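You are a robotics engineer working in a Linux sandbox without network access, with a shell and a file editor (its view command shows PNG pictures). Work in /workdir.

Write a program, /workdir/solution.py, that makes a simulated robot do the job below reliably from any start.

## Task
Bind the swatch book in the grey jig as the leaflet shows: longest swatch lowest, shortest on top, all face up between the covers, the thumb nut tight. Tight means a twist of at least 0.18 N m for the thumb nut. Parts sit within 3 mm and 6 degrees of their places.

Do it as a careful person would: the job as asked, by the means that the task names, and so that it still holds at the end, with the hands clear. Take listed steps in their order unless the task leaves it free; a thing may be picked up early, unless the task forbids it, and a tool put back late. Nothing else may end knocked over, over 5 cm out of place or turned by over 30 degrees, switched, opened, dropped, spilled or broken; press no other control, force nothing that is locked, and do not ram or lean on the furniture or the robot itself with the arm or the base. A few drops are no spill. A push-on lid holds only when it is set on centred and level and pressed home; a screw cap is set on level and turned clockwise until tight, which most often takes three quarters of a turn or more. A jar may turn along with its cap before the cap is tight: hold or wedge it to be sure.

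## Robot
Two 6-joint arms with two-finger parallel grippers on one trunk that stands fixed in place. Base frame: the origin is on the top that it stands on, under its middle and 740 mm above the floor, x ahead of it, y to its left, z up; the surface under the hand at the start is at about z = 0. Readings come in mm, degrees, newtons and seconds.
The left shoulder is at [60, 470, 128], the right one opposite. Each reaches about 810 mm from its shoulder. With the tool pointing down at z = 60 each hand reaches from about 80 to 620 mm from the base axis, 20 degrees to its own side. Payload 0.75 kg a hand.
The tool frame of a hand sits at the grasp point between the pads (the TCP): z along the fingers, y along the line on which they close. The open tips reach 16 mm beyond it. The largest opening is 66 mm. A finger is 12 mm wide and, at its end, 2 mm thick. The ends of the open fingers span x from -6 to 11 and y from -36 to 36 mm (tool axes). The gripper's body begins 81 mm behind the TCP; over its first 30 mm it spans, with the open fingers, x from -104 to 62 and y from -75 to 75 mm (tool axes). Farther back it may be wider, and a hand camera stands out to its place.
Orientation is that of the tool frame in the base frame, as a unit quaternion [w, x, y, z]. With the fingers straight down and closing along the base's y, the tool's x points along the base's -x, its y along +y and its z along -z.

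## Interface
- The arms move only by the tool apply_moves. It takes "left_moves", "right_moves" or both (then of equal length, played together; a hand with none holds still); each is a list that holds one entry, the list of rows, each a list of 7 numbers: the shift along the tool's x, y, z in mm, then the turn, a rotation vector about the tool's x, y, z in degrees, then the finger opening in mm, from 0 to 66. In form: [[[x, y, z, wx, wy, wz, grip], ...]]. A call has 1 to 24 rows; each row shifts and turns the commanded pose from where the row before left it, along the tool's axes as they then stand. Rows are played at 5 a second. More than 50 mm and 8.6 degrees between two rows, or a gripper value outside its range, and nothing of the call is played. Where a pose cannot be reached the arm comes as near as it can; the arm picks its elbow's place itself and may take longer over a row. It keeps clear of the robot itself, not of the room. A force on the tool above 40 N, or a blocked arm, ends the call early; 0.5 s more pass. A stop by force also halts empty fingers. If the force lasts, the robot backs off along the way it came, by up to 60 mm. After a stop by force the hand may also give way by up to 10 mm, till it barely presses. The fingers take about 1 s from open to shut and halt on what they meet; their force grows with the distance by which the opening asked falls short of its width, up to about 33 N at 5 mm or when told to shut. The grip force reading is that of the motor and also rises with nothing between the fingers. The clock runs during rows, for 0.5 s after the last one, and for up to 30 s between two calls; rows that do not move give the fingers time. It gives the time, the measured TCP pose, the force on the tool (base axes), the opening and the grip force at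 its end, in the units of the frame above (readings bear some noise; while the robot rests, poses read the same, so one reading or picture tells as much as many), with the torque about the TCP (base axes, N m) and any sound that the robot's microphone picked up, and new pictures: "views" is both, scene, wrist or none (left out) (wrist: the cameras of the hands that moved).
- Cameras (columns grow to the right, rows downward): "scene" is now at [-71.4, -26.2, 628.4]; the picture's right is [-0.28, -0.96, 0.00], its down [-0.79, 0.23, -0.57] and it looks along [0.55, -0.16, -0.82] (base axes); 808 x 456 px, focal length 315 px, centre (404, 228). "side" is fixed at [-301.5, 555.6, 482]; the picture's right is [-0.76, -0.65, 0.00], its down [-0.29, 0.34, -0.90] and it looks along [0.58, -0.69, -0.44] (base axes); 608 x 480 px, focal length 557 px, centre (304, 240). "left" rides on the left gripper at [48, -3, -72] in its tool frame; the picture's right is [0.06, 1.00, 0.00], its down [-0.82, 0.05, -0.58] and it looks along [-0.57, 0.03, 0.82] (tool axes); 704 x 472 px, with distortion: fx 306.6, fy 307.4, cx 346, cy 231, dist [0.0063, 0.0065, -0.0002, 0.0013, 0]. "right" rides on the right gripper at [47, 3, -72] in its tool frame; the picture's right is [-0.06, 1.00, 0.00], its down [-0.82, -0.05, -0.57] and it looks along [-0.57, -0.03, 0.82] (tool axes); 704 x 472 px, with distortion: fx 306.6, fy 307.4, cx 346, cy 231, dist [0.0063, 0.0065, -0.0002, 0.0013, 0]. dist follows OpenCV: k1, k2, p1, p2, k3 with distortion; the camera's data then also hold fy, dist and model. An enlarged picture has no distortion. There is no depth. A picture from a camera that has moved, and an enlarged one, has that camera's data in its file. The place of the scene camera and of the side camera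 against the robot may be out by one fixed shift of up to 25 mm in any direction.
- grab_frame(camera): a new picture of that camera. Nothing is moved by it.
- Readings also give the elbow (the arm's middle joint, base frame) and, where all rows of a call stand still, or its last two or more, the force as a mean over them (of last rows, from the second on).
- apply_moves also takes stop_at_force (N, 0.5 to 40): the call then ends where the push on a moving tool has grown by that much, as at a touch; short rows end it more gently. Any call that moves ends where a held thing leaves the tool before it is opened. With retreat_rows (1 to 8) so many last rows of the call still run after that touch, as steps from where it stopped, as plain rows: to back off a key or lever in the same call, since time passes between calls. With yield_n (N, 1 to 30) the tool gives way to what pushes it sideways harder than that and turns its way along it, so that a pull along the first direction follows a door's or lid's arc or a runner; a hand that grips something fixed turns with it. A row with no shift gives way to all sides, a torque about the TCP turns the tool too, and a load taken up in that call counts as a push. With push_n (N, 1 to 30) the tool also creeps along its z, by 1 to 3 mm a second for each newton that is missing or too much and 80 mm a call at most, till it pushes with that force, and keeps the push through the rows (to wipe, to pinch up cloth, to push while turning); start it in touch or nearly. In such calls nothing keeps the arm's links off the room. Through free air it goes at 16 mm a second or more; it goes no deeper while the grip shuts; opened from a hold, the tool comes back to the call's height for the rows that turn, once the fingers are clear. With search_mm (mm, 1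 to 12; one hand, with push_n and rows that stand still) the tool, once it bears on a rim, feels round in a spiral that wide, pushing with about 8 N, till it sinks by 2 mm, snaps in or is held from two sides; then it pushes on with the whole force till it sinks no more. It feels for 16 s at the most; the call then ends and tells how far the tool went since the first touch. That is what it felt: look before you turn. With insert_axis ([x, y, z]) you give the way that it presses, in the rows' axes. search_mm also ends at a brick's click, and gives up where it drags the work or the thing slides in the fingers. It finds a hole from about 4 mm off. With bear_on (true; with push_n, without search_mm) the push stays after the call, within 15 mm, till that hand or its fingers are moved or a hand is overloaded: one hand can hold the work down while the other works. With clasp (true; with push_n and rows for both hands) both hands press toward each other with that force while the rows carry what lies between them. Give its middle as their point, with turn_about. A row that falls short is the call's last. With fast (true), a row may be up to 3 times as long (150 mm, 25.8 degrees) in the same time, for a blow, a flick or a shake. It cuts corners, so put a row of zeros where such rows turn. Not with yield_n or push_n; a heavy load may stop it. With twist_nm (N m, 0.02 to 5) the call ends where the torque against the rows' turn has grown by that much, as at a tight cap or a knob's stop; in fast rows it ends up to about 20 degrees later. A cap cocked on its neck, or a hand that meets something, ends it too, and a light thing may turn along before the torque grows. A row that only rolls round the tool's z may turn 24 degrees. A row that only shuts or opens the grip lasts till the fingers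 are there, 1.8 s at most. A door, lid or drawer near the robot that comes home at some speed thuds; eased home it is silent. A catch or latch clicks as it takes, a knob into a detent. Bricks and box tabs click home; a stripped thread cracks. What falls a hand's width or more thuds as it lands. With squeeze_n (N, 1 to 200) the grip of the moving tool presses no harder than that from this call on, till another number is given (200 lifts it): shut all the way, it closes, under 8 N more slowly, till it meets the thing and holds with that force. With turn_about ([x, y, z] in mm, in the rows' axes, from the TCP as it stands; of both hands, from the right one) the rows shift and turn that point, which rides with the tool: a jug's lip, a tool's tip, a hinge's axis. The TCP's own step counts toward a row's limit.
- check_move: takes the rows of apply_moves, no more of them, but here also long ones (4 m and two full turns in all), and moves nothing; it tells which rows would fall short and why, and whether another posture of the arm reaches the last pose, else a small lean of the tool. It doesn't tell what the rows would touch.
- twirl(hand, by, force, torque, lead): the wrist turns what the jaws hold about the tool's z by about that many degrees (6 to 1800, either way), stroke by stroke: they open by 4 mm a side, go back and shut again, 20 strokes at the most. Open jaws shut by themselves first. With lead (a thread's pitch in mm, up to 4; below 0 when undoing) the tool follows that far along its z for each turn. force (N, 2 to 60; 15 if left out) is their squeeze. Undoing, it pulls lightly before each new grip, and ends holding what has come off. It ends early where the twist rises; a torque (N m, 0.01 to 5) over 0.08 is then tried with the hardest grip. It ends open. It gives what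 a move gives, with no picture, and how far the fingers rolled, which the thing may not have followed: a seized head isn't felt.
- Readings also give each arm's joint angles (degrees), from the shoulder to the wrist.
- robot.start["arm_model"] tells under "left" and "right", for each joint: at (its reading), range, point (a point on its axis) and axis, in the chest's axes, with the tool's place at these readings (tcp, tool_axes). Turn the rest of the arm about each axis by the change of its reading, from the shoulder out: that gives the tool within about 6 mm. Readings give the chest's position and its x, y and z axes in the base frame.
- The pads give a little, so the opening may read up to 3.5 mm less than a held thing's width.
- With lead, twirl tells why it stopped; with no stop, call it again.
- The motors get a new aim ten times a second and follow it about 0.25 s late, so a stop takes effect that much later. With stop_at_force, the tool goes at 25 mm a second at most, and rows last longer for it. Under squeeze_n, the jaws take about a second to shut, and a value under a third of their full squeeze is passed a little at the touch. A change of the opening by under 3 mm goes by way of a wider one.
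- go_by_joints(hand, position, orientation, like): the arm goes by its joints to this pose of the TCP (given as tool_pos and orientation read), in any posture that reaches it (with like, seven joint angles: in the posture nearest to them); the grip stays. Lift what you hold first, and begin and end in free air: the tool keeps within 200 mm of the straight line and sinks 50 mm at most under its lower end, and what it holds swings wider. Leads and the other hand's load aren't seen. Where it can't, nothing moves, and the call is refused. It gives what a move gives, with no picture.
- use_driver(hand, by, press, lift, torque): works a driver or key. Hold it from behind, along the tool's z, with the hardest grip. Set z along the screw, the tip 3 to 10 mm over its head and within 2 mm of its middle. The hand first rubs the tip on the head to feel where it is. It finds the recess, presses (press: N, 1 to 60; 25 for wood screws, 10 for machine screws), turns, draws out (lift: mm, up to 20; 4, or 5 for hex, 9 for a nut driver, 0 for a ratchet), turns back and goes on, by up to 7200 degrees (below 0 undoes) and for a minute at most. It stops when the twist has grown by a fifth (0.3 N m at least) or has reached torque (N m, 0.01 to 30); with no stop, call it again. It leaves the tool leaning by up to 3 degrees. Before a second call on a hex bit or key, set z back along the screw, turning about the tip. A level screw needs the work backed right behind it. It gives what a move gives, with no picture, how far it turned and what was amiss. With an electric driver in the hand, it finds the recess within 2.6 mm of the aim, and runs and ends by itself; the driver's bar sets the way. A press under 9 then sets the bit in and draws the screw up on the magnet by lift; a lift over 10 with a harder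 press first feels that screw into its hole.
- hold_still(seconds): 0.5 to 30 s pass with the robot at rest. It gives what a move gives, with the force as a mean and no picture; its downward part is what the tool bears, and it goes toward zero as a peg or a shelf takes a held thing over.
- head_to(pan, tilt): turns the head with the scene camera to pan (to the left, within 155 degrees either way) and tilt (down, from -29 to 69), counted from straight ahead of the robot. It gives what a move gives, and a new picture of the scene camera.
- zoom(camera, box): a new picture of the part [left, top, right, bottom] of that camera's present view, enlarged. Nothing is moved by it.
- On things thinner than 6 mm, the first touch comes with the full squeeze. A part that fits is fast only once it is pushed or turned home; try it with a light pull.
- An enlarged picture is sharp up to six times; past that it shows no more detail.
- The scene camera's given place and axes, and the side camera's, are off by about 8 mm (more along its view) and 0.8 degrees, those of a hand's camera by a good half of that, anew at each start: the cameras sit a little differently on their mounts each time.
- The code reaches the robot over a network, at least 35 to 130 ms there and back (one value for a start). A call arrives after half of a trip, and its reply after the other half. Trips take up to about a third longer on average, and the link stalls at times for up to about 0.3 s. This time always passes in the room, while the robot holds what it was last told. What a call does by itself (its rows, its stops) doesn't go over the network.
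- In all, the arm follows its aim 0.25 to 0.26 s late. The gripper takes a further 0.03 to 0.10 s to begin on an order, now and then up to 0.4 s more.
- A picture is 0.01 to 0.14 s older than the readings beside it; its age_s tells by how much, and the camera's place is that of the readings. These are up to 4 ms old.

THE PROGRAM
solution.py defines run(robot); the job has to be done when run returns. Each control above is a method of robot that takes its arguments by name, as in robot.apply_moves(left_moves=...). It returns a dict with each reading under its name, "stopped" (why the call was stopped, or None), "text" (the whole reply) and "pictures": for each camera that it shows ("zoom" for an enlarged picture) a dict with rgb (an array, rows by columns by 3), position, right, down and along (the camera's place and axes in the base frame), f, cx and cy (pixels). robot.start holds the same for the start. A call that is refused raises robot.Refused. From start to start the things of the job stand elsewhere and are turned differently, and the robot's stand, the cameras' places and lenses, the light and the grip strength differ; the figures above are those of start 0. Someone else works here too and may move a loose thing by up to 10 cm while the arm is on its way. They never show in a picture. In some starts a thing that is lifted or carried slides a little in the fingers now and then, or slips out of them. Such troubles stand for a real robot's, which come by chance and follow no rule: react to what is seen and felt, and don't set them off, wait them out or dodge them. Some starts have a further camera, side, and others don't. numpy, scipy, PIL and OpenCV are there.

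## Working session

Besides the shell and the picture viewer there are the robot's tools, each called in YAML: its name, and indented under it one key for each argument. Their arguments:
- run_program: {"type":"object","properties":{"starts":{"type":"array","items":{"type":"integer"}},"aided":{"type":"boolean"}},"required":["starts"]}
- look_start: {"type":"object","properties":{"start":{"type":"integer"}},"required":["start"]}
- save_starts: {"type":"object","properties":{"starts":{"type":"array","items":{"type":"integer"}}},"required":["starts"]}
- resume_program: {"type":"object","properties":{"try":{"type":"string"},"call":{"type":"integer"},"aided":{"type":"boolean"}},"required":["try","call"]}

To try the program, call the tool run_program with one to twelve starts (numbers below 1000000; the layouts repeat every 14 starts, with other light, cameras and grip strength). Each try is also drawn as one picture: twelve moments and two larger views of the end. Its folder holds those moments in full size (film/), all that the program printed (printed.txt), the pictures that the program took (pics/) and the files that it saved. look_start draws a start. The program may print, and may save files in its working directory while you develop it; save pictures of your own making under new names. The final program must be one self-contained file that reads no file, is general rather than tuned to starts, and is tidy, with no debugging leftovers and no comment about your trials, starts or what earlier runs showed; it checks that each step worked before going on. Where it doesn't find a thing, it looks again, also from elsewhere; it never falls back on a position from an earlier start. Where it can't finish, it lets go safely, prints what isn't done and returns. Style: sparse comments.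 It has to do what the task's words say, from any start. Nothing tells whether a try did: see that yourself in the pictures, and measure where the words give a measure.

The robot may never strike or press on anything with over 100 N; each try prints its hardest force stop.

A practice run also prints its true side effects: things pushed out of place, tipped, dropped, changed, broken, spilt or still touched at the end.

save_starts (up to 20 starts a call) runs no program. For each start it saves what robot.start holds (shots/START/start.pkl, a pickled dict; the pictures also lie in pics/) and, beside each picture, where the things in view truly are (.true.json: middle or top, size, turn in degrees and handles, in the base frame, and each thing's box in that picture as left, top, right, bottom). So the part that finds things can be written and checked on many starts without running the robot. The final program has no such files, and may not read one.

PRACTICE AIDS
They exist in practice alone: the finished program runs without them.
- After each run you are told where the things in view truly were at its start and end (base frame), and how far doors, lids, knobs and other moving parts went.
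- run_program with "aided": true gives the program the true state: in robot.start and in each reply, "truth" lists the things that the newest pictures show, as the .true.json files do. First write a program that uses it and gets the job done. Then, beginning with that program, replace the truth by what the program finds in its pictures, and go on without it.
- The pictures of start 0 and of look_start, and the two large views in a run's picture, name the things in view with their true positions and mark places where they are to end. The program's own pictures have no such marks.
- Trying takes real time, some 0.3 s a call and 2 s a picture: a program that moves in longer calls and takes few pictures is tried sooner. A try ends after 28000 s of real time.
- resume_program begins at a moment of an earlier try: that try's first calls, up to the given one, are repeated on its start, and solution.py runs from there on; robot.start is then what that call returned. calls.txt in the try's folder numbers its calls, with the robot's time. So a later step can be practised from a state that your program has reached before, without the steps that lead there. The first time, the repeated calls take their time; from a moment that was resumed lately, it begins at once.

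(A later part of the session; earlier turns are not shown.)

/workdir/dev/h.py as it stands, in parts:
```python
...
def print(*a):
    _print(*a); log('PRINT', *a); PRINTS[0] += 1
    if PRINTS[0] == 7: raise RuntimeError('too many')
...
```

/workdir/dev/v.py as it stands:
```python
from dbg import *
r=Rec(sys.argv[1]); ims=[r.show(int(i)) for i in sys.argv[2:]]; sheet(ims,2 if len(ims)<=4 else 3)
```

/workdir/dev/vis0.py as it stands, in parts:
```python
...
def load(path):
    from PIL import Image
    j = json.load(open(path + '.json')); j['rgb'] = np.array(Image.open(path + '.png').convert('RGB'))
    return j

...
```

View /workdir/pics/m.png

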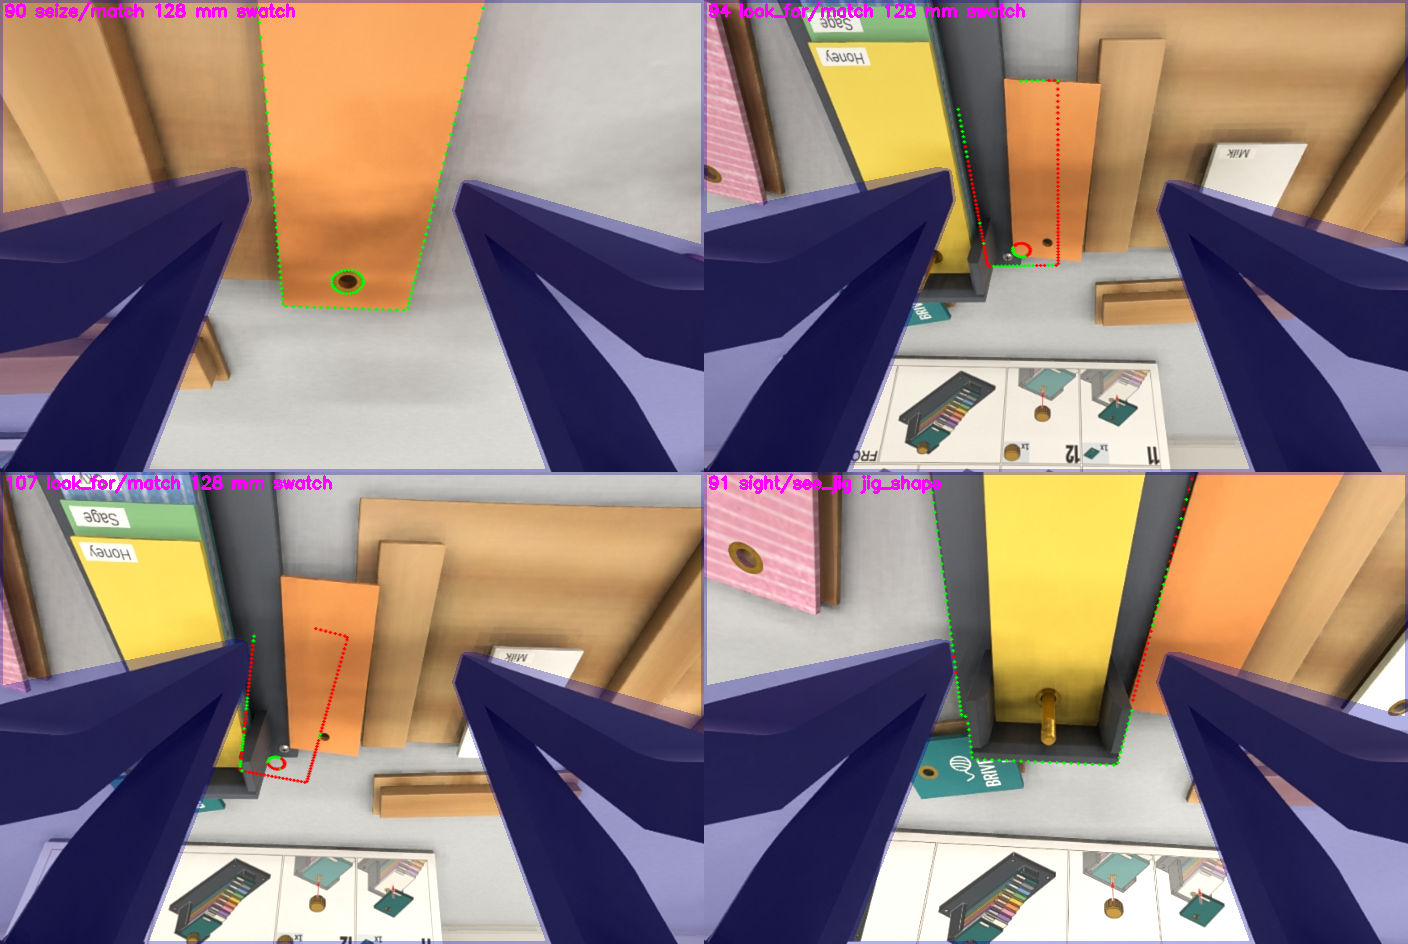

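```bash
cd /workdir/runs; n=$(grep -n "^add \['back" 038_start146/log.txt | cut -d: -f1); tail -n +$n 038_start146/log.txt | cut -c1-230 | head -50
```

```text
add ['back cover'] call 14 t 38
way_for ['back cover'] call 14 t 38
   way left (0, 0) True
sight ['left', 'back cover'] call 16 t 48
  #14 sight/see_jig jig_shape [379.   48.5  -1.8   0.5   0.4  -0.3] d [-0.8  0.2  0.6  0.5  0.4 -0. ] sup [1.0, 1.0]
  #15 sight/see_jig jig_shape [379.   48.5  -1.8   0.5   0.5  -0.2] d [-0.8  0.2  0.6  0.5  0.5  0. ] sup [1.0, 1.0]
  #16 sight/see_post tip_shape [375.6  48.2  73.6  -0.   -0.   -0.2] d [-4.2  0.4 -0.  -0.  -0.   0. ] sup [0.21]
   POST [0. 0.] jig [379.8  47.7  -1.4   0.    0.   -0.2]
  #17 look_for/match back cover [390.4 344.3  15.5   0.2   3.3  86.7] d [12.   8.7 -1.5 -4.3  1.2  0.6] sup [0.83, 1.0, 0.52]
seize ['left', 'back cover'] call 21 t 61
  #18 seize/match back cover [390.9 336.1  21.6   2.3  -2.1  84.9] d [-12.    3.1   0.1   0.2  -2.8  -1.7] sup [1.0, 0.94, 0.0]
    sink add/seize True -0.9,-1.1,6.0 1.5,-1.1,3.2 0.7,-0.4,2.0 -0.3,0.1,-0.5 rot [0.4 0.  0.2] F [-0.3, 0.4, 1.3] elbow 109
  #19 seize/match back cover [392.5 332.9  20.4  -0.2   0.1  84.8] d [-1.1 -1.7  1.1 -0.1  0.2 -0.2] sup [0.97, 0.89, 0.0]
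    sink add/seize True -3.0,1.4,8.3 0.6,0.2,4.9 -0.8,-0.2,1.6 -1.0,0.3,0.1 0.7,-0.6,-0.4 -1.8,1.0,-1.3 -0.9,0.6,-1.2 rot [ 0.4 -0.3 -0.2] F [-0.9, 0.5, 1.6] elbow 110
put_in ['left'] call 36 t 80
hover ['left'] call 36 t 80
  #20 see_held/match back cover [380.7  51.2  96.3   2.1  -0.3   0.4] d [ 0.5  0.5 -0.3  1.6  0.2 -0. ] sup [0.88, 0.89, 0.0]
    sink put_in/hover True 3.4,3.6,13.7 1.4,0.8,8.4 0.6,-0.3,3.7 0.3,-0.3,-0.2 rot [1.6 0.3 0.1] F [0.0, -0.5, 1.0] elbow 72
  STOPPED apply_moves stopped in row 2 (left hand): the held thing left the tool; the commanded pose is now the measured one
    sink add/put_in False 0.3,-0.3,24.9 0.7,-1.4,17.1 -0.7,-0.1,7.7 -0.0,-0.8,4.4 -0.7,0.3,1.1 rot [ 1.6  0.3 -0.3] F [-0.5, -0.3, -0.2] elbow 75
TROUBLE in put_in the back cover has slipped out
PRINT Trying again: the back cover has slipped out
recover [] call 45 t 93
inspect ['left', 'back cover'] call 47 t 96
sight ['left', 'back cover'] call 47 t 96
  #21 sight/see_jig jig_shape [381.5  45.5  -0.6  -0.6  -0.3  -0.5] d [ 1.8 -2.2  0.8 -0.6 -0.3 -0.3] sup [0.96, 1.0]
  #22 sight/see_jig jig_shape [381.6  45.5  -0.6  -0.7  -0.4  -0.5] d [ 1.8 -2.3  0.8 -0.7 -0.4 -0.3] sup [0.99, 1.0]
  #23 sight/see_post tip_shape [379.8  47.5  73.5  -0.    0.   -0.2] d [-1.1  0.2 -0.  -0.   0.  -0. ] sup [0.8]
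   POST [-1.1  0.2] jig [380.9  47.3  -1.5   0.    0.   -0.2]
  #24 inspect/match back cover [378.6  47.6  24.3   0.1   0.7  -0.2] d [-2.4  0.3  0.7  0.1  0.7  0.1] sup [0.97, 0.89]
   IN JIG [-2.4  0.3 25.7  0.1  0.7  0.1] want z 25.0 post [-1.1  0.2]
seize ['left', 'back cover'] call 49 t 98
  #25 seize/match back cover [374.9  48.4  24.   -0.2   0.5  -0.4] d [-3.7  0.8 -0.3 -0.3 -0.2 -0.2] sup [0.92, 0.28, 0.0]
  #26 seize/match back cover [375.2  48.4  23.7   0.2   1.1  -0.3] d [-3.4  0.8 -0.6  0.1  0.3 -0.1] sup [0.91, 0.39, 0.0]
  #27 seize/match back cover [374.9  48.4  24.2  -1.    0.5  -0.4] d [-3.7  0.8 -0.1 -1.1 -0.2 -0.2] sup [0.92, 0.28, 0.0]
  #28 seize/match back cover [370.3  48.5  24.   -1.2   1.1  -0.3] d [-8.3  0.9 -0.4 -1.3  0.3 -0.1] sup [0.95, 0.28, 0.0]
TROUBLE in seize the back cover is not where it was
PRINT Trying again: the back cover is not where it was
recover [] call 51 t 102
inspect ['left', 'back cover'] call 52 t 108
sight ['left', 'back cover'] call 52 t 108
  #29 sight/see_jig jig_shape [380.7  46.9  -1.2   0.   -0.   -0.3] d [-0.2 -0.4  0.2  0.  -0.  -0. ] sup [0.99, 1.0]
  #30 sight/see_jig jig_shape [380.7  46.9  -1.2   0.   -0.   -0.3] d [-0.2 -0.4  0.2  0.  -0.  -0. ] sup [0.99, 1.0]
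  #31 sight/see_post tip_shape [375.2  45.2  73.7   0.    0.   -0.2] d [-4.9 -1.9 -0.   0.   0.  -0. ] sup [0.53]
   POST [-1.1  0.2] jig [380.7  46.9  -1.3   0.    0.   -0.2]
  #32 inspect/match back cover [378.6  47.3  24.3  -0.1   0.8  -0.2] d [-2.1  0.3  0.6 -0.1  0.8  0.1] sup [0.98, 0.89]
   IN JIG [-2.1  0.3 25.6 -0.1  0.8  0.1] want z 25.0 post [-1.1  0.2]
seize ['left', 'back cover'] call 54 t 109
  #33 seize/match back cover [374.9  48.7  23.9  -0.1   0.5  -0.4] d [-3.7  1.5 -0.5 -0.1 -0.3 -0.2] sup [0.89, 0.17, 0.0]
  #34 seize/match back cover [374.8  48.6  23.5   1.3   1.1  -0.3] d [-3.7  1.3 -0.9  1.4  0.4 -0.1] sup [0.92, 0.33, 0.0]
```

```bash
cd /workdir/runs; n=$(grep -n "^add \['thumb" 038_start157/log.txt | cut -d: -f1); tail -n +$n 038_start157/log.txt | grep -v "^  #.*find\|sink\|take_hold \[" | cut -c1-200 | head -120
```

```text
add ['thumb nut'] call 518 t 703
way_for ['thumb nut'] call 518 t 703
   way right (0, 0) True
sight ['right', 'thumb nut'] call 519 t 703
  #197 sight/see_jig jig_shape [376.6  -8.    3.2  -0.1   0.2  -0.4] d [-0.6  1.4  1.5 -0.1  0.2  0.1] sup [0.58, 0.77]
  #198 sight/see_jig jig_shape [377.5  -5.9   1.4   0.7   0.4   0.1] d [ 0.2  3.4 -0.3  0.7  0.4  0.6] sup [1.0, 1.0]
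  #199 sight/see_post tip_shape [378.4  -6.5  76.4   0.   -0.   -0.5] d [-0.1  0.5 -0.   0.  -0.  -0. ] sup [0.89]
   POST [0.1 0.6] jig [378.2  -7.2   1.4   0.    0.   -0.5]
  #200 add/look_for thumb nut [ 485.4 -253.7   14.9   -0.     0.   -64.2] d [-0.1  0.   0.1  0.   0.  -0.3] sup [0.6, 0.98]
seize ['right', 'thumb nut'] call 523 t 715
  #201 add/seize thumb nut [ 491.7 -253.4   14.1    0.    -0.   -70.5] d [0. 0. 0. 0. 0. 0.] sup [0.0, 0.0]
  #202 add/seize thumb nut [ 463.1 -256.3   13.9   -0.    -0.   -69.9] d [-0.   0.  -0.2 -0.   0.  -0.2] sup [0.05, 0.07]
TROUBLE in seize the thumb nut is not where it was
PRINT Trying again: the thumb nut is not where it was
recover [] call 526 t 719
survey [] call 527 t 723
way_for ['thumb nut'] call 535 t 731
   way right (10, 0) True
sight ['right', 'thumb nut'] call 537 t 740
  #203 sight/see_jig jig_shape [378.3  -7.2   1.4   0.    0.   -0.5] d [ 0. -0.  0.  0.  0. -0.] sup [1.0, 1.0]
  #204 sight/see_jig jig_shape [378.3  -7.2   1.4   0.    0.   -0.5] d [ 0.1 -0.  -0.   0.   0.  -0. ] sup [1.0, 1.0]
  #205 sight/see_post tip_shape [378.4  -6.6  76.4  -0.   -0.   -0.5] d [ 0.1  0.3 -0.  -0.  -0.  -0. ] sup [0.93]
   POST [0.1 0.7] jig [378.3  -7.2   1.4   0.    0.   -0.5]
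  #206 add/look_for thumb nut [ 432.1 -262.7   15.2    0.    -0.   -62.2] d [-0.1  0.   0.3  0.   0.  -0.2] sup [0.72, 0.99]
seize ['right', 'thumb nut'] call 542 t 751
  #207 add/seize thumb nut [ 432.3 -263.3   15.9    0.     0.   -62.5] d [ 0.1  0.  -0.2  0.   0.  -0. ] sup [0.94, 0.9]
  #208 add/seize thumb nut [ 432.3 -264.    16.1   -0.     0.   -62.8] d [-0.  -0.  -0.1  0.   0.   0.1] sup [0.9, 0.87]
put_in ['right'] call 555 t 768
hover ['right'] call 555 t 768
  #209 hover/see_held thumb nut [380.8  -6.5 107.1  -0.6  -0.3   5.9] d [-0.  -0.   0.   0.   0.   0.3] sup [0.81, 0.79]
  #210 put_in/see_held thumb nut [378.6  -6.5  90.   -0.3  -0.4   5.9] d [-0.  -0.   0.   0.   0.   0.4] sup [0.8, 0.72]
  FEEL ['the right tool went since the first touch: [-2.3, -2.1, -1.6]']
  FEEL ["stopped in row 2 (right hand): the force on the tool changed by as much as was asked; the commanded pose now lies on the row's line, as far along as the tool got"]
  STOPPED apply_moves stopped in row 2 (right hand): the force on the tool changed by as much as was asked; the commanded pose now lies on the row's line, as far along as the tool got
  #211 put_in/see_held thumb nut [376.7  -8.8  84.9   1.2  -2.4   3.8] d [ 0.1  0.1 -0.1 -0.   0.   0.5] sup [0.61, 0.64]
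   PUT [-1.6 -1.6 83.5  1.4 -2.3 -2.6] post [0.1 0.7]
screw ['right'] call 570 t 801
  TWIST 0.1 [[-0.21, 0.41, 0.11]]
  #212 screw/take_hold thumb nut [ 377.5   -8.4   85.9   -0.     0.  -146. ] d [-0.1  0.   0.1  0.   0.   0.2] sup [0.94, 0.94]
   NUT [-0.8 -1.1 84.5] in tool [ 1.  -0.3  5.5] w 24.6 ff 33.0
  TWIST 0.1 [[0.01, 0.03, 0.07]]
  #213 screw/take_hold thumb nut [ 377.2   -7.8   86.2    0.    -0.  -156.8] d [-0.  -0.   0.  -0.  -0.   0.1] sup [0.99, 0.94]
   NUT [-1.1 -0.6 84.8] in tool [1.5 0.8 4.3] w 24.8 ff 33.1
  TWIST 0.1 [[-0.04, 0.03, 0.11]]
  #214 screw/take_hold thumb nut [ 374.7   -6.9   85.1   -0.     0.  -148. ] d [ 0.   0.   0.  -0.  -0.  -0.1] sup [0.97, 0.97]
   NUT [-3.6  0.3 83.6] in tool [ 0.7 -0.6  6.1] w 24.8 ff 32.8
    mv screw/nudge miss [-1.8  1.  -0.1] F [3.3, 6.1, 7.7] w 24.8 
  TWIST 0.1 [[0.02, 0.09, 0.07]]
  #215 screw/take_hold thumb nut [ 377.8   -7.6   84.4    0.     0.  -157.8] d [-0.1  0.   0.1 -0.  -0.  -0.3] sup [0.96, 0.91]
   NUT [-0.5 -0.4 82.9] in tool [2.2 0.7 3.7] w 24.8 ff 33.2
  TWIST 0.1 [[-0.09, 0.0, 0.09]]
  #216 screw/take_hold thumb nut [ 375.3   -7.2   83.     0.    -0.  -144.3] d [ 0.   0.  -0.  -0.  -0.  -0.5] sup [0.99, 0.95]
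   NUT [-3.   0.1 81.6] in tool [ 0.2 -0.3  6.7] w 24.7 ff 32.6
  TWIST 0.1 [[0.04, -0.09, 0.04]]
  #217 screw/take_hold thumb nut [ 375.6   -7.5   82.5   -0.    -0.  -152.2] d [ 0.  -0.   0.  -0.  -0.  -0.2] sup [0.97, 0.94]
   NUT [-2.7 -0.3 81. ] in tool [ 1.5 -0.   4. ] w 23.9 ff 33.0
  TWIST 0.1 [[-0.04, -0.08, 0.07]]
  #218 screw/take_hold thumb nut [ 370.8   -4.7   89.4    0.     0.  -143.9] d [-0.1 -0.1  0.2  0.   0.   1.5] sup [0.41, 0.14]
  #219 screw/take_hold thumb nut [ 364.6   -7.2   81.8   -0.     0.  -159.4] d [ 0.2  0.  -0.2 -0.  -0.   0.2] sup [0.95, 0.93]
   NUT [-13.7  -0.1  80.3] in tool [3.  0.4 7.6] w 24.7 ff 33.4
    mv screw/nudge miss [-2.9  0.4 -0.4] F [-8.2, -8.7, 0.4] w 24.7 
  TWIST 0.1 [[-0.04, 0.04, -0.1]]
  STOPPED apply_moves stopped in row 18 (right hand): the torque grew by the amount asked; the commanded pose is now the measured one
  #220 screw/take_hold thumb nut [372.6  -8.4  81.3   0.   -0.  117.6] d [-0.1  0.1  0.2  0.  -0.  -0.2] sup [0.88, 0.95]
   NUT [-5.7 -1.2 79.8] in tool [ 1.1 -0.1  1.9] w 24.9 ff 33.0
    mv screw/nudge miss [-3.5  0.9  0.4] F [-9.2, -11.3, 2.0] w 24.9 
  TWIST 0.28 [[-0.03, -0.05, -0.08]]
  STOPPED apply_moves stopped in row 20 (right hand): the torque grew by the amount asked; the commanded pose is now the measured one
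  #221 screw/take_hold thumb nut [374.2  -8.4  81.6   0.    0.  115.1] d [-0.1  0.   0.2 -0.  -0.  -0.2] sup [0.94, 0.91]
   NUT [-4.1 -1.2 80.2] in tool [0.3 0.7 2.9] w 23.7 ff 33.4
    mv screw/nudge miss [-2.7  0.5  0.1] F [-7.9, -9.8, -0.4] w 23.7 
  TWIST 0.28 [[-0.1, -0.01, -0.01]]
  STOPPED apply_moves stopped in row 4 (right hand): the torque grew by the amount asked; the commanded pose is now the measured one
finish [] call 671 t 971
square_up [] call 671 t 971
see_book ['right'] call 671 t 971
  #222 see_book/see_jig jig_shape [377.8  -7.9   2.6  -0.7   0.9  -0. ] d [-0.5 -0.7  1.2 -0.7  0.9  0.5] sup [0.32, 0.45]
  #223 see_book/see_jig jig_shape [378.  -12.3   2.6  -0.7  -0.4  -1.1] d [-0.2 -5.1  1.2 -0.7 -0.4 -0.6] sup [0.99, 0.83]
  #224 see_book/match front cover [375.3  -8.8  65.9   0.2   0.6  -1.4] d [-1.8  0.6  0.5  0.2  0.6 -1. ] sup [1.0, 1.0, 0.0]
  #225 see_book/match front cover [375.3  -8.8  65.8   0.2   0.7  -1.4] d [-1.8  0.7  0.4  0.2  0.7 -0.9] sup [1.0, 1.0, 0.0]
  #226 square_up/see_book front cover [375.3  -8.8  65.9   0.2   0.6  -1.4] d [-1.8  0.6  0.5  0.2  0.6 -1. ] sup [1.0, 1.0, 0.0]
   BOOK x -1.4 post [-1.8  0.6] yaws [-3.6 -3.5 -3.2 -3.1 -2.8 -3.5 -2.2 -1.5 -1.1 -1. ] mid [5.5 5.1 4.4 4.  3.3 3.6 2.3 1.6 1.2 1. ]
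pinch ['right'] call 678 t 982
  #236 pinch/see_jig jig_shape [377.8  -8.8   1.2   0.1   0.1  -0.6] d [ 0.7  0.7 -0.4  0.1  0.1 -0.1] sup [1.0, 0.85]
  #237 pinch/see_jig jig_shape [377.9  -8.8   1.2   0.1   0.1  -0.6] d [ 0.7  0.7 -0.4  0.1  0.1 -0.1] sup [1.0, 0.85]
see_book ['right'] call 690 t 1000
  #238 see_book/see_jig jig_shape [377.5  -9.6   1.6  -0.2  -0.2  -0.4] d [-0.5 -0.8  0.2 -0.2 -0.2  0.1] sup [0.99, 0.85]
  #239 see_book/see_jig jig_shape [377.5  -9.6   1.7  -0.2  -0.2  -0.4] d [-0.5 -0.8  0.2 -0.2 -0.2  0.1] sup [0.99, 0.85]
  #240 see_book/match front cover [373.3  -9.   65.1   0.    0.9   1.8] d [-3.9  0.4  0.1  0.   0.9  2.3] sup [1.0, 1.0, 0.0]
  #241 see_book/match front cover [373.2  -9.   65.1   0.    0.9   1.9] d [-4.   0.4  0.1  0.   0.9  2.4] sup [1.0, 1.0, 0.0]
  #242 square_up/see_book front cover [373.3  -9.   65.1   0.    0.9   1.8] d [-3.9  0.4  0.1  0.   0.9  2.3] sup [1.0, 1.0, 0.0]
   BOOK x -4.3 post [-3.9  0.4] yaws [-0.1  0.1  0.1  0.1  0.4 -0.1  1.4  1.1  2.3  2.3] mid [ 0.6  0.3  0.3  0.3  0.   0.5 -0.6 -0.3 -0.8 -0.5]
pinch ['right'] call 696 t 1007
  #252 pinch/see_jig jig_shape [377.7  -9.1   1.    0.2   0.1  -0.7] d [ 0.5  0.3 -0.3  0.2  0.1 -0.2] sup [1.0, 0.83]
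  #253 pinch/see_jig jig_shape [377.7  -9.1   1.    0.2   0.1  -0.7] d [ 0.5  0.3 -0.3  0.2  0.1 -0.2] sup [1.0, 0.83]
see_book ['right'] call 709 t 1027
  #254 see_book/see_jig jig_shape [377.5  -9.5   1.9  -0.2  -0.1  -0.3] d [-0.4 -0.4  0.6 -0.2 -0.1  0.2] sup [0.99, 0.85]
  #255 see_book/see_jig jig_shape [377.5  -9.5   1.9  -0.2  -0.1  -0.3] d [-0.4 -0.4  0.7 -0.2 -0.1  0.2] sup [0.99, 0.85]
  #256 see_book/match front cover [373.5  -9.3  65.3  -0.    0.8   2.5] d [-3.7  0.2  0.  -0.   0.8  3. ] sup [1.0, 1.0, 0.0]
  #257 see_book/match front cover [373.4  -9.3  65.3   0.    0.9   2.5] d [-3.9  0.2  0.1  0.   0.9  3. ] sup [1.0, 1.0, 0.0]
  #258 square_up/see_book front cover [373.5  -9.3  65.3  -0.    0.8   2.5] d [-3.7  0.2  0.  -0.   0.8  3. ] sup [1.0, 1.0, 0.0]
   BOOK x -4.1 post [-3.7  0.2] yaws [0.6 0.8 0.8 0.7 1.1 0.6 1.2 1.8 3.  3. ] mid [-0.7 -0.8 -0.8 -0.6 -0.9 -0.4 -0.7 -1.  -1.4 -1.1]
pinch ['right'] call 715 t 1034
  #268 pinch/see_jig jig_shape [377.6  -8.9   0.9   0.2   0.1  -0.6] d [ 0.4  0.6 -0.6  0.2  0.1 -0.1] sup [1.0, 0.83]
  #269 pinch/see_jig jig_shape [377.7  -8.9   0.9   0.2   0.1  -0.6] d [ 0.4  0.6 -0.6  0.2  0.1 -0.1] sup [1.0, 0.83]
see_book ['right'] call 728 t 1053
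  #270 see_book/see_jig jig_shape [377.3  -9.5   1.7  -0.2  -0.1  -0.3] d [-0.5 -0.5  0.6 -0.2 -0.1  0.1] sup [0.99, 0.85]
  #271 see_book/see_jig jig_shape [377.3  -9.5   1.7  -0.2  -0.1  -0.3] d [-0.5 -0.5  0.6 -0.2 -0.1  0.1] sup [0.99, 0.85]
  #272 see_book/match front cover [372.8  -9.2  65.2  -0.    1.    3.2] d [-4.2  0.2  0.1 -0.   1.   3.7] sup [1.0, 1.0, 0.0]
  #273 see_book/match front cover [372.7  -9.1  65.3  -0.    1.1   3.3] d [-4.3  0.2  0.2 -0.   1.1  3.8] sup [1.0, 1.0, 0.0]
  #274 square_up/see_book front cover [372.8  -9.2  65.2  -0.    1.    3.2] d [-4.2  0.2  0.1 -0.   1.   3.7] sup [1.0, 1.0, 0.0]
   BOOK x -4.5 post [-4.2  0.2] yaws [1.4 1.6 1.6 1.6 2.5 1.4 1.9 2.5 3.8 3.7] mid [-1.7 -1.8 -1.6 -1.5 -2.2 -1.  -1.2 -1.4 -1.8 -1.3]
pinch ['right'] call 734 t 1060
  #284 pinch/see_jig jig_shape [377.8  -8.9   1.    0.2   0.1  -0.7] d [ 0.7  0.5 -0.4  0.2  0.1 -0.2] sup [1.0, 0.83]
  #285 pinch/see_jig jig_shape [377.8  -8.9   1.    0.2   0.1  -0.7] d [ 0.8  0.5 -0.4  0.2  0.1 -0.2] sup [1.0, 0.83]
see_book ['right'] call 745 t 1077
  #286 see_book/see_jig jig_shape [377.3  -9.5   1.5  -0.2  -0.1  -0.3] d [-0.6 -0.5  0.3 -0.2 -0.1  0.2] sup [0.99, 0.85]
  #287 see_book/see_jig jig_shape [377.3  -9.5   1.5  -0.2  -0.1  -0.3] d [-0.6 -0.5  0.3 -0.2 -0.1  0.2] sup [0.99, 0.85]
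  #288 see_book/match front cover [373.   -9.4  65.    0.1   1.    4. ] d [-4.  -0.   0.1  0.1  1.   4.4] sup [1.0, 1.0, 0.0]
  #289 see_book/match front cover [373.1  -9.4  65.    0.1   1.    4. ] d [-4.  -0.   0.1  0.1  1.   4.5] sup [1.0, 1.0, 0.0]
```

```bash
cd /workdir/runs; n=$(grep -n "#216 " 038_start157/log.txt | cut -d: -f1); tail -n +$n 038_start157/log.txt | cut -c1-220 | head -42; n=$(grep -n "#241 " 038_start157/log.txt | cut -d: -f1); tail -n +$n 038_start157/log.txt | cut -c1-220 | head -12; cd ../dev;  python3 v.py 038_start157 217 219 220 240
```

```text
  #216 screw/take_hold thumb nut [ 375.3   -7.2   83.     0.    -0.  -144.3] d [ 0.   0.  -0.  -0.  -0.  -0.5] sup [0.99, 0.95]
    sink screw/take_hold True 0.9,-0.0,0.1 rot [ 0.5 -0.   0.3] F [4.7, 7.4, 0.5] elbow 38
   NUT [-3.   0.1 81.6] in tool [ 0.2 -0.3  6.7] w 24.7 ff 32.6
  TWIST 0.1 [[0.04, -0.09, 0.04]]
take_hold ['right'] call 629 t 902
  #217 screw/take_hold thumb nut [ 375.6   -7.5   82.5   -0.    -0.  -152.2] d [ 0.  -0.   0.  -0.  -0.  -0.2] sup [0.97, 0.94]
    sink screw/take_hold True 1.1,-1.4,3.1 1.6,1.0,2.6 -0.6,0.1,-2.6 rot [0.3 0.5 0.3] F [5.0, 5.9, 0.6] elbow 39
    sink screw/take_hold True 0.1,-0.1,5.8 0.6,0.6,4.2 -0.3,-0.3,-3.3 rot [-0.2  0.2  0.1] F [3.5, 4.1, 1.5] elbow 39
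    sink screw/take_hold True -0.1,0.1,8.0 -0.1,0.2,7.7 0.2,0.3,3.2 -0.1,-0.0,-0.4 rot [ 0.1 -0.1 -0. ] F [6.4, 8.3, 0.8] elbow 39
   NUT [-2.7 -0.3 81. ] in tool [ 1.5 -0.   4. ] w 23.9 ff 33.0
  TWIST 0.1 [[-0.04, -0.08, 0.07]]
take_hold ['right'] call 643 t 924
  #218 screw/take_hold thumb nut [ 370.8   -4.7   89.4    0.     0.  -143.9] d [-0.1 -0.1  0.2  0.   0.   1.5] sup [0.41, 0.14]
  #219 screw/take_hold thumb nut [ 364.6   -7.2   81.8   -0.     0.  -159.4] d [ 0.2  0.  -0.2 -0.  -0.   0.2] sup [0.95, 0.93]
    sink screw/take_hold True -0.4,-0.2,7.1 -0.0,-0.1,5.8 -0.2,-0.5,0.7 rot [ 0.4 -0.1  0. ] F [6.3, 9.4, -0.3] elbow 45
   NUT [-13.7  -0.1  80.3] in tool [3.  0.4 7.6] w 24.7 ff 33.4
    mv screw/nudge miss [-2.9  0.4 -0.4] F [-8.2, -8.7, 0.4] w 24.7 
  TWIST 0.1 [[-0.04, 0.04, -0.1]]
  STOPPED apply_moves stopped in row 18 (right hand): the torque grew by the amount asked; the commanded pose is now the measured one
take_hold ['right'] call 653 t 943
  #220 screw/take_hold thumb nut [372.6  -8.4  81.3   0.   -0.  117.6] d [-0.1  0.1  0.2  0.  -0.  -0.2] sup [0.88, 0.95]
    sink screw/take_hold True -0.8,-0.2,7.3 -0.0,0.8,4.3 -0.4,0.1,-1.4 rot [-0.3  0.   0.2] F [6.1, 8.8, 0.2] elbow 40
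   NUT [-5.7 -1.2 79.8] in tool [ 1.1 -0.1  1.9] w 24.9 ff 33.0
    mv screw/nudge miss [-3.5  0.9  0.4] F [-9.2, -11.3, 2.0] w 24.9 
  TWIST 0.28 [[-0.03, -0.05, -0.08]]
  STOPPED apply_moves stopped in row 20 (right hand): the torque grew by the amount asked; the commanded pose is now the measured one
take_hold ['right'] call 662 t 959
  #221 screw/take_hold thumb nut [374.2  -8.4  81.6   0.    0.  115.1] d [-0.1  0.   0.2 -0.  -0.  -0.2] sup [0.94, 0.91]
    sink screw/take_hold True 2.4,3.1,0.3 1.0,0.4,0.4 rot [-0.7  0.4  0.5] F [-2.1, -2.1, 0.5] elbow 37
   NUT [-4.1 -1.2 80.2] in tool [0.3 0.7 2.9] w 23.7 ff 33.4
    mv screw/nudge miss [-2.7  0.5  0.1] F [-7.9, -9.8, -0.4] w 23.7 
  TWIST 0.28 [[-0.1, -0.01, -0.01]]
  STOPPED apply_moves stopped in row 4 (right hand): the torque grew by the amount asked; the commanded pose is now the measured one
finish [] call 671 t 971
square_up [] call 671 t 971
see_book ['right'] call 671 t 971
  #222 see_book/see_jig jig_shape [377.8  -7.9   2.6  -0.7   0.9  -0. ] d [-0.5 -0.7  1.2 -0.7  0.9  0.5] sup [0.32, 0.45]
  #223 see_book/see_jig jig_shape [378.  -12.3   2.6  -0.7  -0.4  -1.1] d [-0.2 -5.1  1.2 -0.7 -0.4 -0.6] sup [0.99, 0.83]
  #224 see_book/match front cover [375.3  -8.8  65.9   0.2   0.6  -1.4] d [-1.8  0.6  0.5  0.2  0.6 -1. ] sup [1.0, 1.0, 0.0]
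  #225 see_book/match front cover [375.3  -8.8  65.8   0.2   0.7  -1.4] d [-1.8  0.7  0.4  0.2  0.7 -0.9] sup [1.0, 1.0, 0.0]
  #226 square_up/see_book front cover [375.3  -8.8  65.9   0.2   0.6  -1.4] d [-1.8  0.6  0.5  0.2  0.6 -1. ] sup [1.0, 1.0, 0.0]
   BOOK x -1.4 post [-1.8  0.6] yaws [-3.6 -3.5 -3.2 -3.1 -2.8 -3.5 -2.2 -1.5 -1.1 -1. ] mid [5.5 5.1 4.4 4.  3.3 3.6 2.3 1.6 1.2 1. ]
  #241 see_book/match front cover [373.2  -9.   65.1   0.    0.9   1.9] d [-4.   0.4  0.1  0.   0.9  2.4] sup [1.0, 1.0, 0.0]
  #242 square_up/see_book front cover [373.3  -9.   65.1   0.    0.9   1.8] d [-3.9  0.4  0.1  0.   0.9  2.3] sup [1.0, 1.0, 0.0]
   BOOK x -4.3 post [-3.9  0.4] yaws [-0.1  0.1  0.1  0.1  0.4 -0.1  1.4  1.1  2.3  2.3] mid [ 0.6  0.3  0.3  0.3  0.   0.5 -0.6 -0.3 -0.8 -0.5]
pinch ['right'] call 696 t 1007
  #252 pinch/see_jig jig_shape [377.7  -9.1   1.    0.2   0.1  -0.7] d [ 0.5  0.3 -0.3  0.2  0.1 -0.2] sup [1.0, 0.83]
  #253 pinch/see_jig jig_shape [377.7  -9.1   1.    0.2   0.1  -0.7] d [ 0.5  0.3 -0.3  0.2  0.1 -0.2] sup [1.0, 0.83]
    sink square_up/pinch False -2.8,-9.8,50.6 1.9,4.1,43.6 1.9,5.5,35.1 2.1,5.4,30.1 2.2,5.6,29.2 -1.2,-4.3,22.3 rot [ 3.9 -2.3 -0.1] F [1.8, 2.9, 1.2] elbow 76
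see_book ['right'] call 709 t 1027
  #254 see_book/see_jig jig_shape [377.5  -9.5   1.9  -0.2  -0.1  -0.3] d [-0.4 -0.4  0.6 -0.2 -0.1  0.2] sup [0.99, 0.85]
  #255 see_book/see_jig jig_shape [377.5  -9.5   1.9  -0.2  -0.1  -0.3] d [-0.4 -0.4  0.7 -0.2 -0.1  0.2] sup [0.99, 0.85]
  #256 see_book/match front cover [373.5  -9.3  65.3  -0.    0.8   2.5] d [-3.7  0.2  0.  -0.   0.8  3. ] sup [1.0, 1.0, 0.0]
  #257 see_book/match front cover [373.4  -9.3  65.3   0.    0.9   2.5] d [-3.9  0.2  0.1  0.   0.9  3. ] sup [1.0, 1.0, 0.0]
```

View /workdir/pics/m.png

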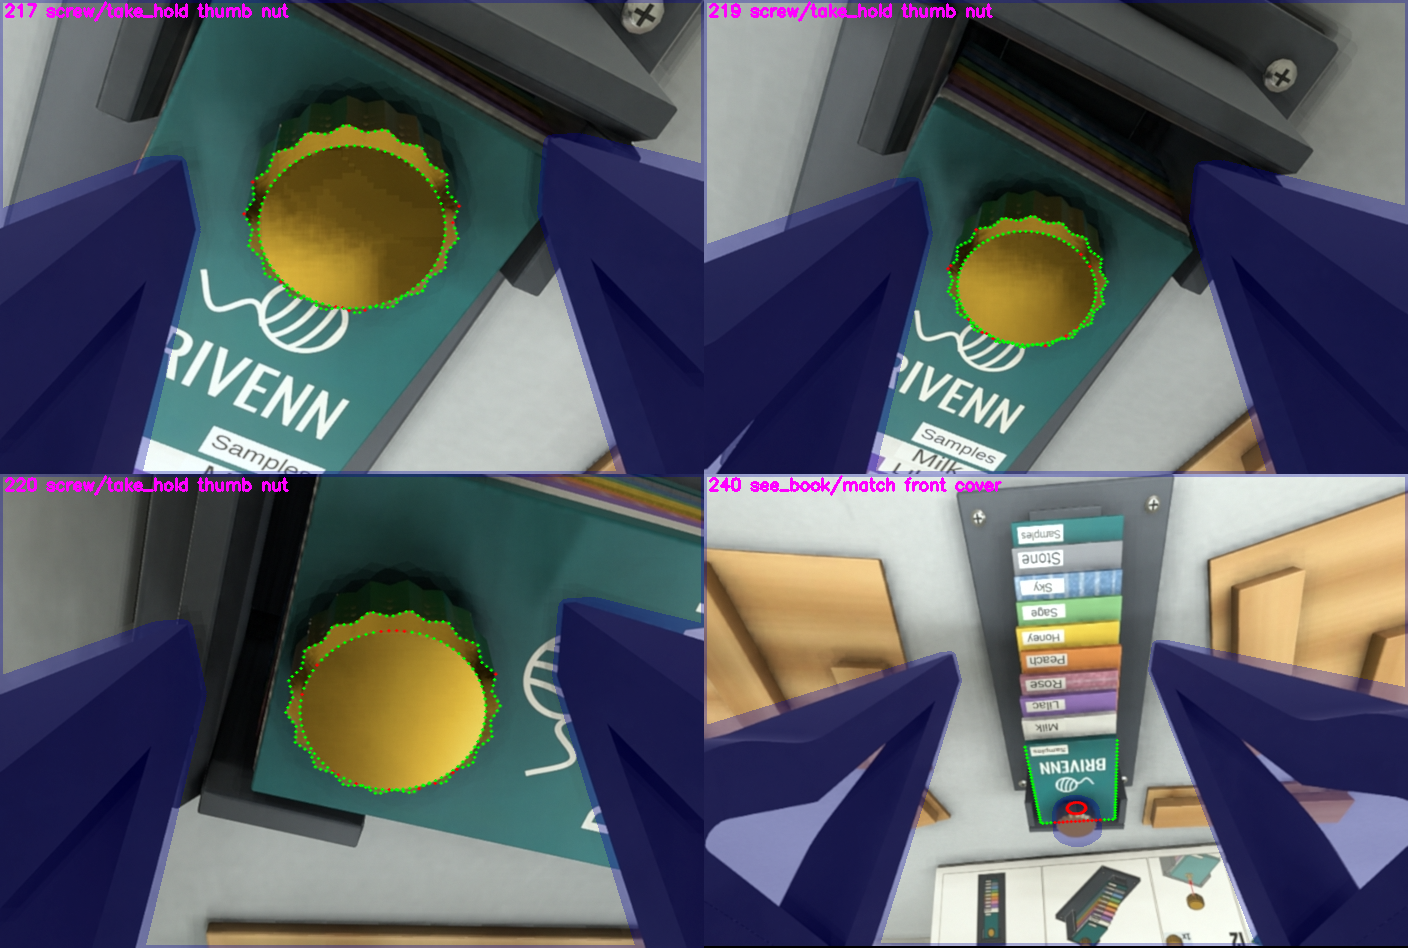

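```bash
cd /workdir/dev; python3 - <<'E'
import pickle,numpy as np
np.set_printoptions(precision=1,suppress=True,linewidth=220)
J,_=pickle.load(open('../runs/038_start157/more.pkl','rb'))
for name,caller,h,q0,aim0,sag0,want,aim,q,t,F in J:
    if 975<t<1050: print(name,caller,t,'want',want,'aim-want',aim-want,'q-want',q-want,F)
E
grep -n "pinch" -A4 ../runs/038_start157/log.txt | grep "sink\|mv\|STOP" | cut -c1-220
```

```text
right travel/goto 977.5 want [67.1 30.9 64.8  3.3 85.8 67. ] aim-want [ 0.2 -4.   4.3  0.2 -2.   0.7] q-want [-0.  -2.6  4.9  0.  -2.7 -0.3] [2.4, 5.3, 0.2]
right travel/goto 978.6 want [67.1 30.9 64.8  3.3 85.8 67. ] aim-want [-0.1 -2.6  3.5 -0.1 -1.9  0.7] q-want [-0.  -2.2  4.3 -0.5 -2.2  0. ] [-3.1, -6.5, -1.0]
right travel/goto 979.8 want [67.1 30.9 64.8  3.3 85.8 67. ] aim-want [-0.1 -2.6  3.5  0.2 -1.9  0.5] q-want [ 0.  -2.1  4.  -0.2 -1.8  0. ] [-2.1, -4.5, -1.2]
right travel/goto 981.0 want [67.1 30.9 64.8  3.3 85.8 67. ] aim-want [-0.  -2.6  3.5  0.2 -1.9  0.3] q-want [-0.  -2.1  4.2 -0.  -2.3 -0. ] [-1.3, -3.7, -0.6]
right travel/goto 982.2 want [67.1 30.9 64.8  3.3 85.8 67. ] aim-want [-0.1 -2.6  3.5  0.2 -1.9  0.7] q-want [-0.1 -2.1  4.3  0.  -2.2 -0.1] [-2.7, -6.0, -1.2]
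right pinch/goto 987.6 want [63.9 36.3 61.8  2.6 83.9 67.3] aim-want [-0.3 -2.5  3.5 -0.1 -1.9  0.7] q-want [-0.1 -1.9  3.8 -0.1 -1.7 -0.1] [-3.4, -6.5, -0.8]
right pinch/goto 988.8 want [63.9 36.3 61.8  2.6 83.9 67.3] aim-want [ 0.2 -2.5  3.5  0.2 -1.9  0.7] q-want [-0.1 -1.9  4.  -0.1 -2.2  0. ] [-1.6, -4.1, -0.2]
right pinch/goto 990.0 want [63.9 36.3 61.8  2.6 83.9 67.3] aim-want [ 0.2 -2.5  3.5  0.2 -1.9  0.5] q-want [-0.1 -1.9  4.  -0.1 -1.9  0. ] [-1.6, -6.1, -1.4]
right pinch/goto 991.1 want [63.9 36.3 61.8  2.6 83.9 67.3] aim-want [ 0.2 -2.5  3.5  0.2 -1.9  0.5] q-want [-0.1 -1.9  4.  -0.  -2.1 -0.1] [-2.0, -5.1, -1.7]
right pinch/goto 992.3 want [63.9 36.3 61.8  2.6 83.9 67.3] aim-want [ 0.2 -2.5  3.5  0.  -1.9  0.7] q-want [-0.1 -1.9  3.8 -0.  -1.8 -0.1] [-3.4, -6.9, -1.0]
right rise/goto 1000.0 want [64.  31.8 67.3  1.9 77.1 67.6] aim-want [-0.  -4.   3.5 -0.1 -1.9  0.7] q-want [-0.1 -2.   3.9  0.1 -1.9 -0.3] [0.3, 1.0, -2.6]
right travel/goto 1002.0 want [67.3 30.8 64.8  2.9 86.2 67.9] aim-want [ 0.2 -2.6  3.5  0.2 -1.9  0.7] q-want [-0.  -2.3  4.  -0.2 -2.  -0. ] [0.0, -4.0, -1.5]
right travel/goto 1003.2 want [67.3 30.8 64.8  2.9 86.2 67.9] aim-want [ 0.2 -2.6  3.5  0.2 -1.9  0.5] q-want [-0.  -2.2  4.  -0.2 -2.  -0. ] [-1.5, -5.3, -0.3]
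right travel/goto 1004.4 want [67.3 30.8 64.8  2.9 86.2 67.9] aim-want [-0.1 -2.6  3.5  0.2 -1.9  0.5] q-want [-0.  -2.2  4.  -0.2 -2.1 -0. ] [-1.0, -0.8, 0.7]
right travel/goto 1005.6 want [67.3 30.8 64.8  2.9 86.2 67.9] aim-want [ 0.2 -2.6  3.5  0.2 -1.9  0.5] q-want [-0.  -2.2  4.  -0.2 -2.  -0. ] [-1.3, -5.3, -1.4]
right travel/goto 1006.8 want [67.3 30.8 64.8  2.9 86.2 67.9] aim-want [-0.1 -2.6  3.5  0.2 -1.9  0.5] q-want [-0.  -2.2  4.  -0.2 -2.1  0. ] [-2.5, -5.6, -1.1]
right pinch/goto 1012.6 want [63.9 34.7 64.6  2.5 82.7 63.7] aim-want [-0.3 -2.6  3.5 -0.1 -2.   0.3] q-want [-0.2 -2.   4.1 -0.1 -2.1  0.1] [-2.6, -5.2, 0.2]
right pinch/goto 1013.8 want [63.9 34.7 64.6  2.5 82.7 63.7] aim-want [ 0.2 -2.6  3.5  0.2 -1.9  0.4] q-want [-0.2 -2.   4.2  0.  -2.2 -0.2] [-1.8, -6.5, -1.2]
right pinch/goto 1015.0 want [63.9 34.7 64.6  2.5 82.7 63.7] aim-want [ 0.2 -2.6  3.5  0.1 -1.9  0.7] q-want [-0.2 -2.   4.3  0.  -2.3 -0.2] [-1.5, -3.5, -0.9]
right pinch/goto 1016.2 want [63.9 34.7 64.6  2.5 82.7 63.7] aim-want [ 0.2 -2.6  3.5  0.1 -1.9  0.7] q-want [-0.2 -2.   4.3  0.1 -2.4 -0.2] [-1.4, -4.8, -0.4]
right pinch/goto 1017.4 want [63.9 34.7 64.6  2.5 82.7 63.7] aim-want [ 0.2 -2.6  3.5 -0.1 -1.9  0.7] q-want [-0.1 -2.   4.  -0.4 -2.1 -0. ] [-3.0, -6.0, -1.6]
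right rise/goto 1025.7 want [63.9 29.6 71.   2.4 76.8 63.9] aim-want [-0.  -4.   3.5 -0.1 -1.9  0.7] q-want [-0.  -2.1  4.  -0.1 -1.9 -0.3] [0.4, 0.0, -2.4]
right rise/goto 1026.8 want [63.9 29.6 71.   2.4 76.8 63.9] aim-want [-0.1 -2.6  3.5  0.2 -1.9  0.7] q-want [-0.  -2.1  4.1  0.1 -2.4 -0.3] [-1.5, -2.6, -0.5]
right travel/goto 1029.0 want [67.3 30.7 65.1  2.9 86.  68. ] aim-want [ 0.2 -2.6  3.5  0.2 -1.9  0.7] q-want [ 0.1 -2.3  4.4 -0.3 -2.5  0. ] [-2.0, -6.0, -1.0]
right travel/goto 1030.2 want [67.3 30.7 65.1  2.9 86.  68. ] aim-want [-0.3 -2.6  3.5  0.2 -1.9  0.5] q-want [ 0.1 -2.2  4.5 -0.2 -2.7  0. ] [-1.1, -1.6, 0.1]
right travel/goto 1031.3 want [67.3 30.7 65.1  2.9 86.  68. ] aim-want [-0.2 -2.6  3.5  0.2 -1.9  0.5] q-want [-0.  -2.2  4.6 -0.2 -2.6 -0.2] [-1.0, -3.6, -0.6]
right travel/goto 1032.5 want [67.3 30.7 65.1  2.9 86.  68. ] aim-want [-0.  -2.6  3.5  0.2 -1.9  0.7] q-want [ 0.  -2.2  4.5 -0.3 -2.4 -0.1] [-1.2, -4.7, -1.9]
right travel/goto 1033.7 want [67.3 30.7 65.1  2.9 86.  68. ] aim-want [-0.  -2.6  3.5  0.2 -1.9  0.7] q-want [ 0.  -2.2  4.5 -0.3 -2.3 -0.1] [-2.1, -5.1, -1.0]
right pinch/goto 1039.1 want [63.8 34.6 64.8  2.5 82.7 63.4] aim-want [-0.3 -2.6  3.5 -0.1 -2.   0.3] q-want [-0.1 -2.   4.  -0.1 -2.1 -0. ] [-3.4, -5.4, 0.5]
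right pinch/goto 1040.3 want [63.8 34.6 64.8  2.5 82.7 63.4] aim-want [ 0.2 -2.6  3.5  0.2 -1.9  0.7] q-want [-0.  -2.   4.1 -0.1 -2.4  0. ] [-1.2, -3.7, -1.0]
right pinch/goto 1041.5 want [63.8 34.6 64.8  2.5 82.7 63.4] aim-want [ 0.2 -2.6  3.5  0.2 -1.9  0.5] q-want [ 0.  -1.9  3.9 -0.1 -2.   0.1] [-2.7, -6.6, -0.5]
right pinch/goto 1042.7 want [63.8 34.6 64.8  2.5 82.7 63.4] aim-want [-0.  -2.6  3.5  0.2 -1.9  0.4] q-want [ 0.  -1.9  3.6 -0.1 -1.8 -0.3] [-3.2, -5.5, -1.0]
right pinch/goto 1043.9 want [63.8 34.6 64.8  2.5 82.7 63.4] aim-want [-0.  -2.6  3.5  0.2 -1.9  0.7] q-want [ 0.  -1.9  3.7 -0.  -2.  -0. ] [-2.3, -5.5, -0.8]
397:    sink square_up/pinch True -0.9,-2.3,54.9 0.6,1.1,45.9 0.2,-0.4,36.8 0.2,-0.2,28.5 0.3,-0.3,18.9 0.4,0.2,10.1 0.4,-0.2,5.1 0.4,-0.3,2.0 0.8,0.3,1.0 -0.1,-0.3,0.1 rot [ 0.7  0.  -0. ] F [0.1, -0.6, 1.5] elbow 69
398:    mv square_up/pinch miss [-2.1  0.4 -0.5] F [-5.0, -8.2, 0.4] w 53.6 
399:    sink square_up/pinch True 0.0,0.4,-0.0 0.0,0.4,-0.0 0.0,0.4,-0.0 0.0,0.4,-0.0 rot [ 0.   0.5 -0.6] F [-6.4, -7.2, -0.4] elbow 68
519:    sink square_up/pinch False -4.0,-8.9,51.6 1.3,2.8,43.5 2.1,5.4,34.6 2.3,5.4,30.2 2.6,5.4,29.7 2.6,2.1,30.6 rot [ 4.8 -3.3 -0. ] F [4.3, 7.9, 7.3] elbow 71
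530:    sink square_up/pinch False -2.8,-9.8,50.6 1.9,4.1,43.6 1.9,5.5,35.1 2.1,5.4,30.1 2.2,5.6,29.2 -1.2,-4.3,22.3 rot [ 3.9 -2.3 -0.1] F [1.8, 2.9, 1.2] elbow 76
541:    sink square_up/pinch False -4.2,-8.5,51.7 1.5,2.2,44.7 2.9,6.2,36.2 2.8,5.7,31.3 3.2,5.8,30.3 2.7,1.4,31.5 rot [ 5.6 -3.2 -0.1] F [4.1, 8.2, 6.6] elbow 75
552:    sink square_up/pinch False -4.3,-9.3,50.7 1.8,4.2,44.7 2.7,5.8,35.9 2.5,5.3,31.1 -1.4,-4.6,21.2 rot [ 3.  -2.  -0.1] F [2.3, 4.8, -0.6] elbow 76
563:    sink square_up/pinch False -4.5,-9.1,49.7 2.0,3.9,42.6 2.7,5.9,34.7 3.1,5.5,30.2 0.6,-2.1,26.8 rot [ 4.1 -2.5 -0.2] F [1.2, 1.9, 0.6] elbow 76
587:    sink square_up/pinch False -4.4,-8.4,50.6 1.9,3.0,43.9 2.5,4.6,35.8 2.7,4.7,30.6 -1.0,-4.6,22.1 rot [ 2.6 -1.9 -0.2] F [2.6, 5.0, 0.3] elbow 75
```

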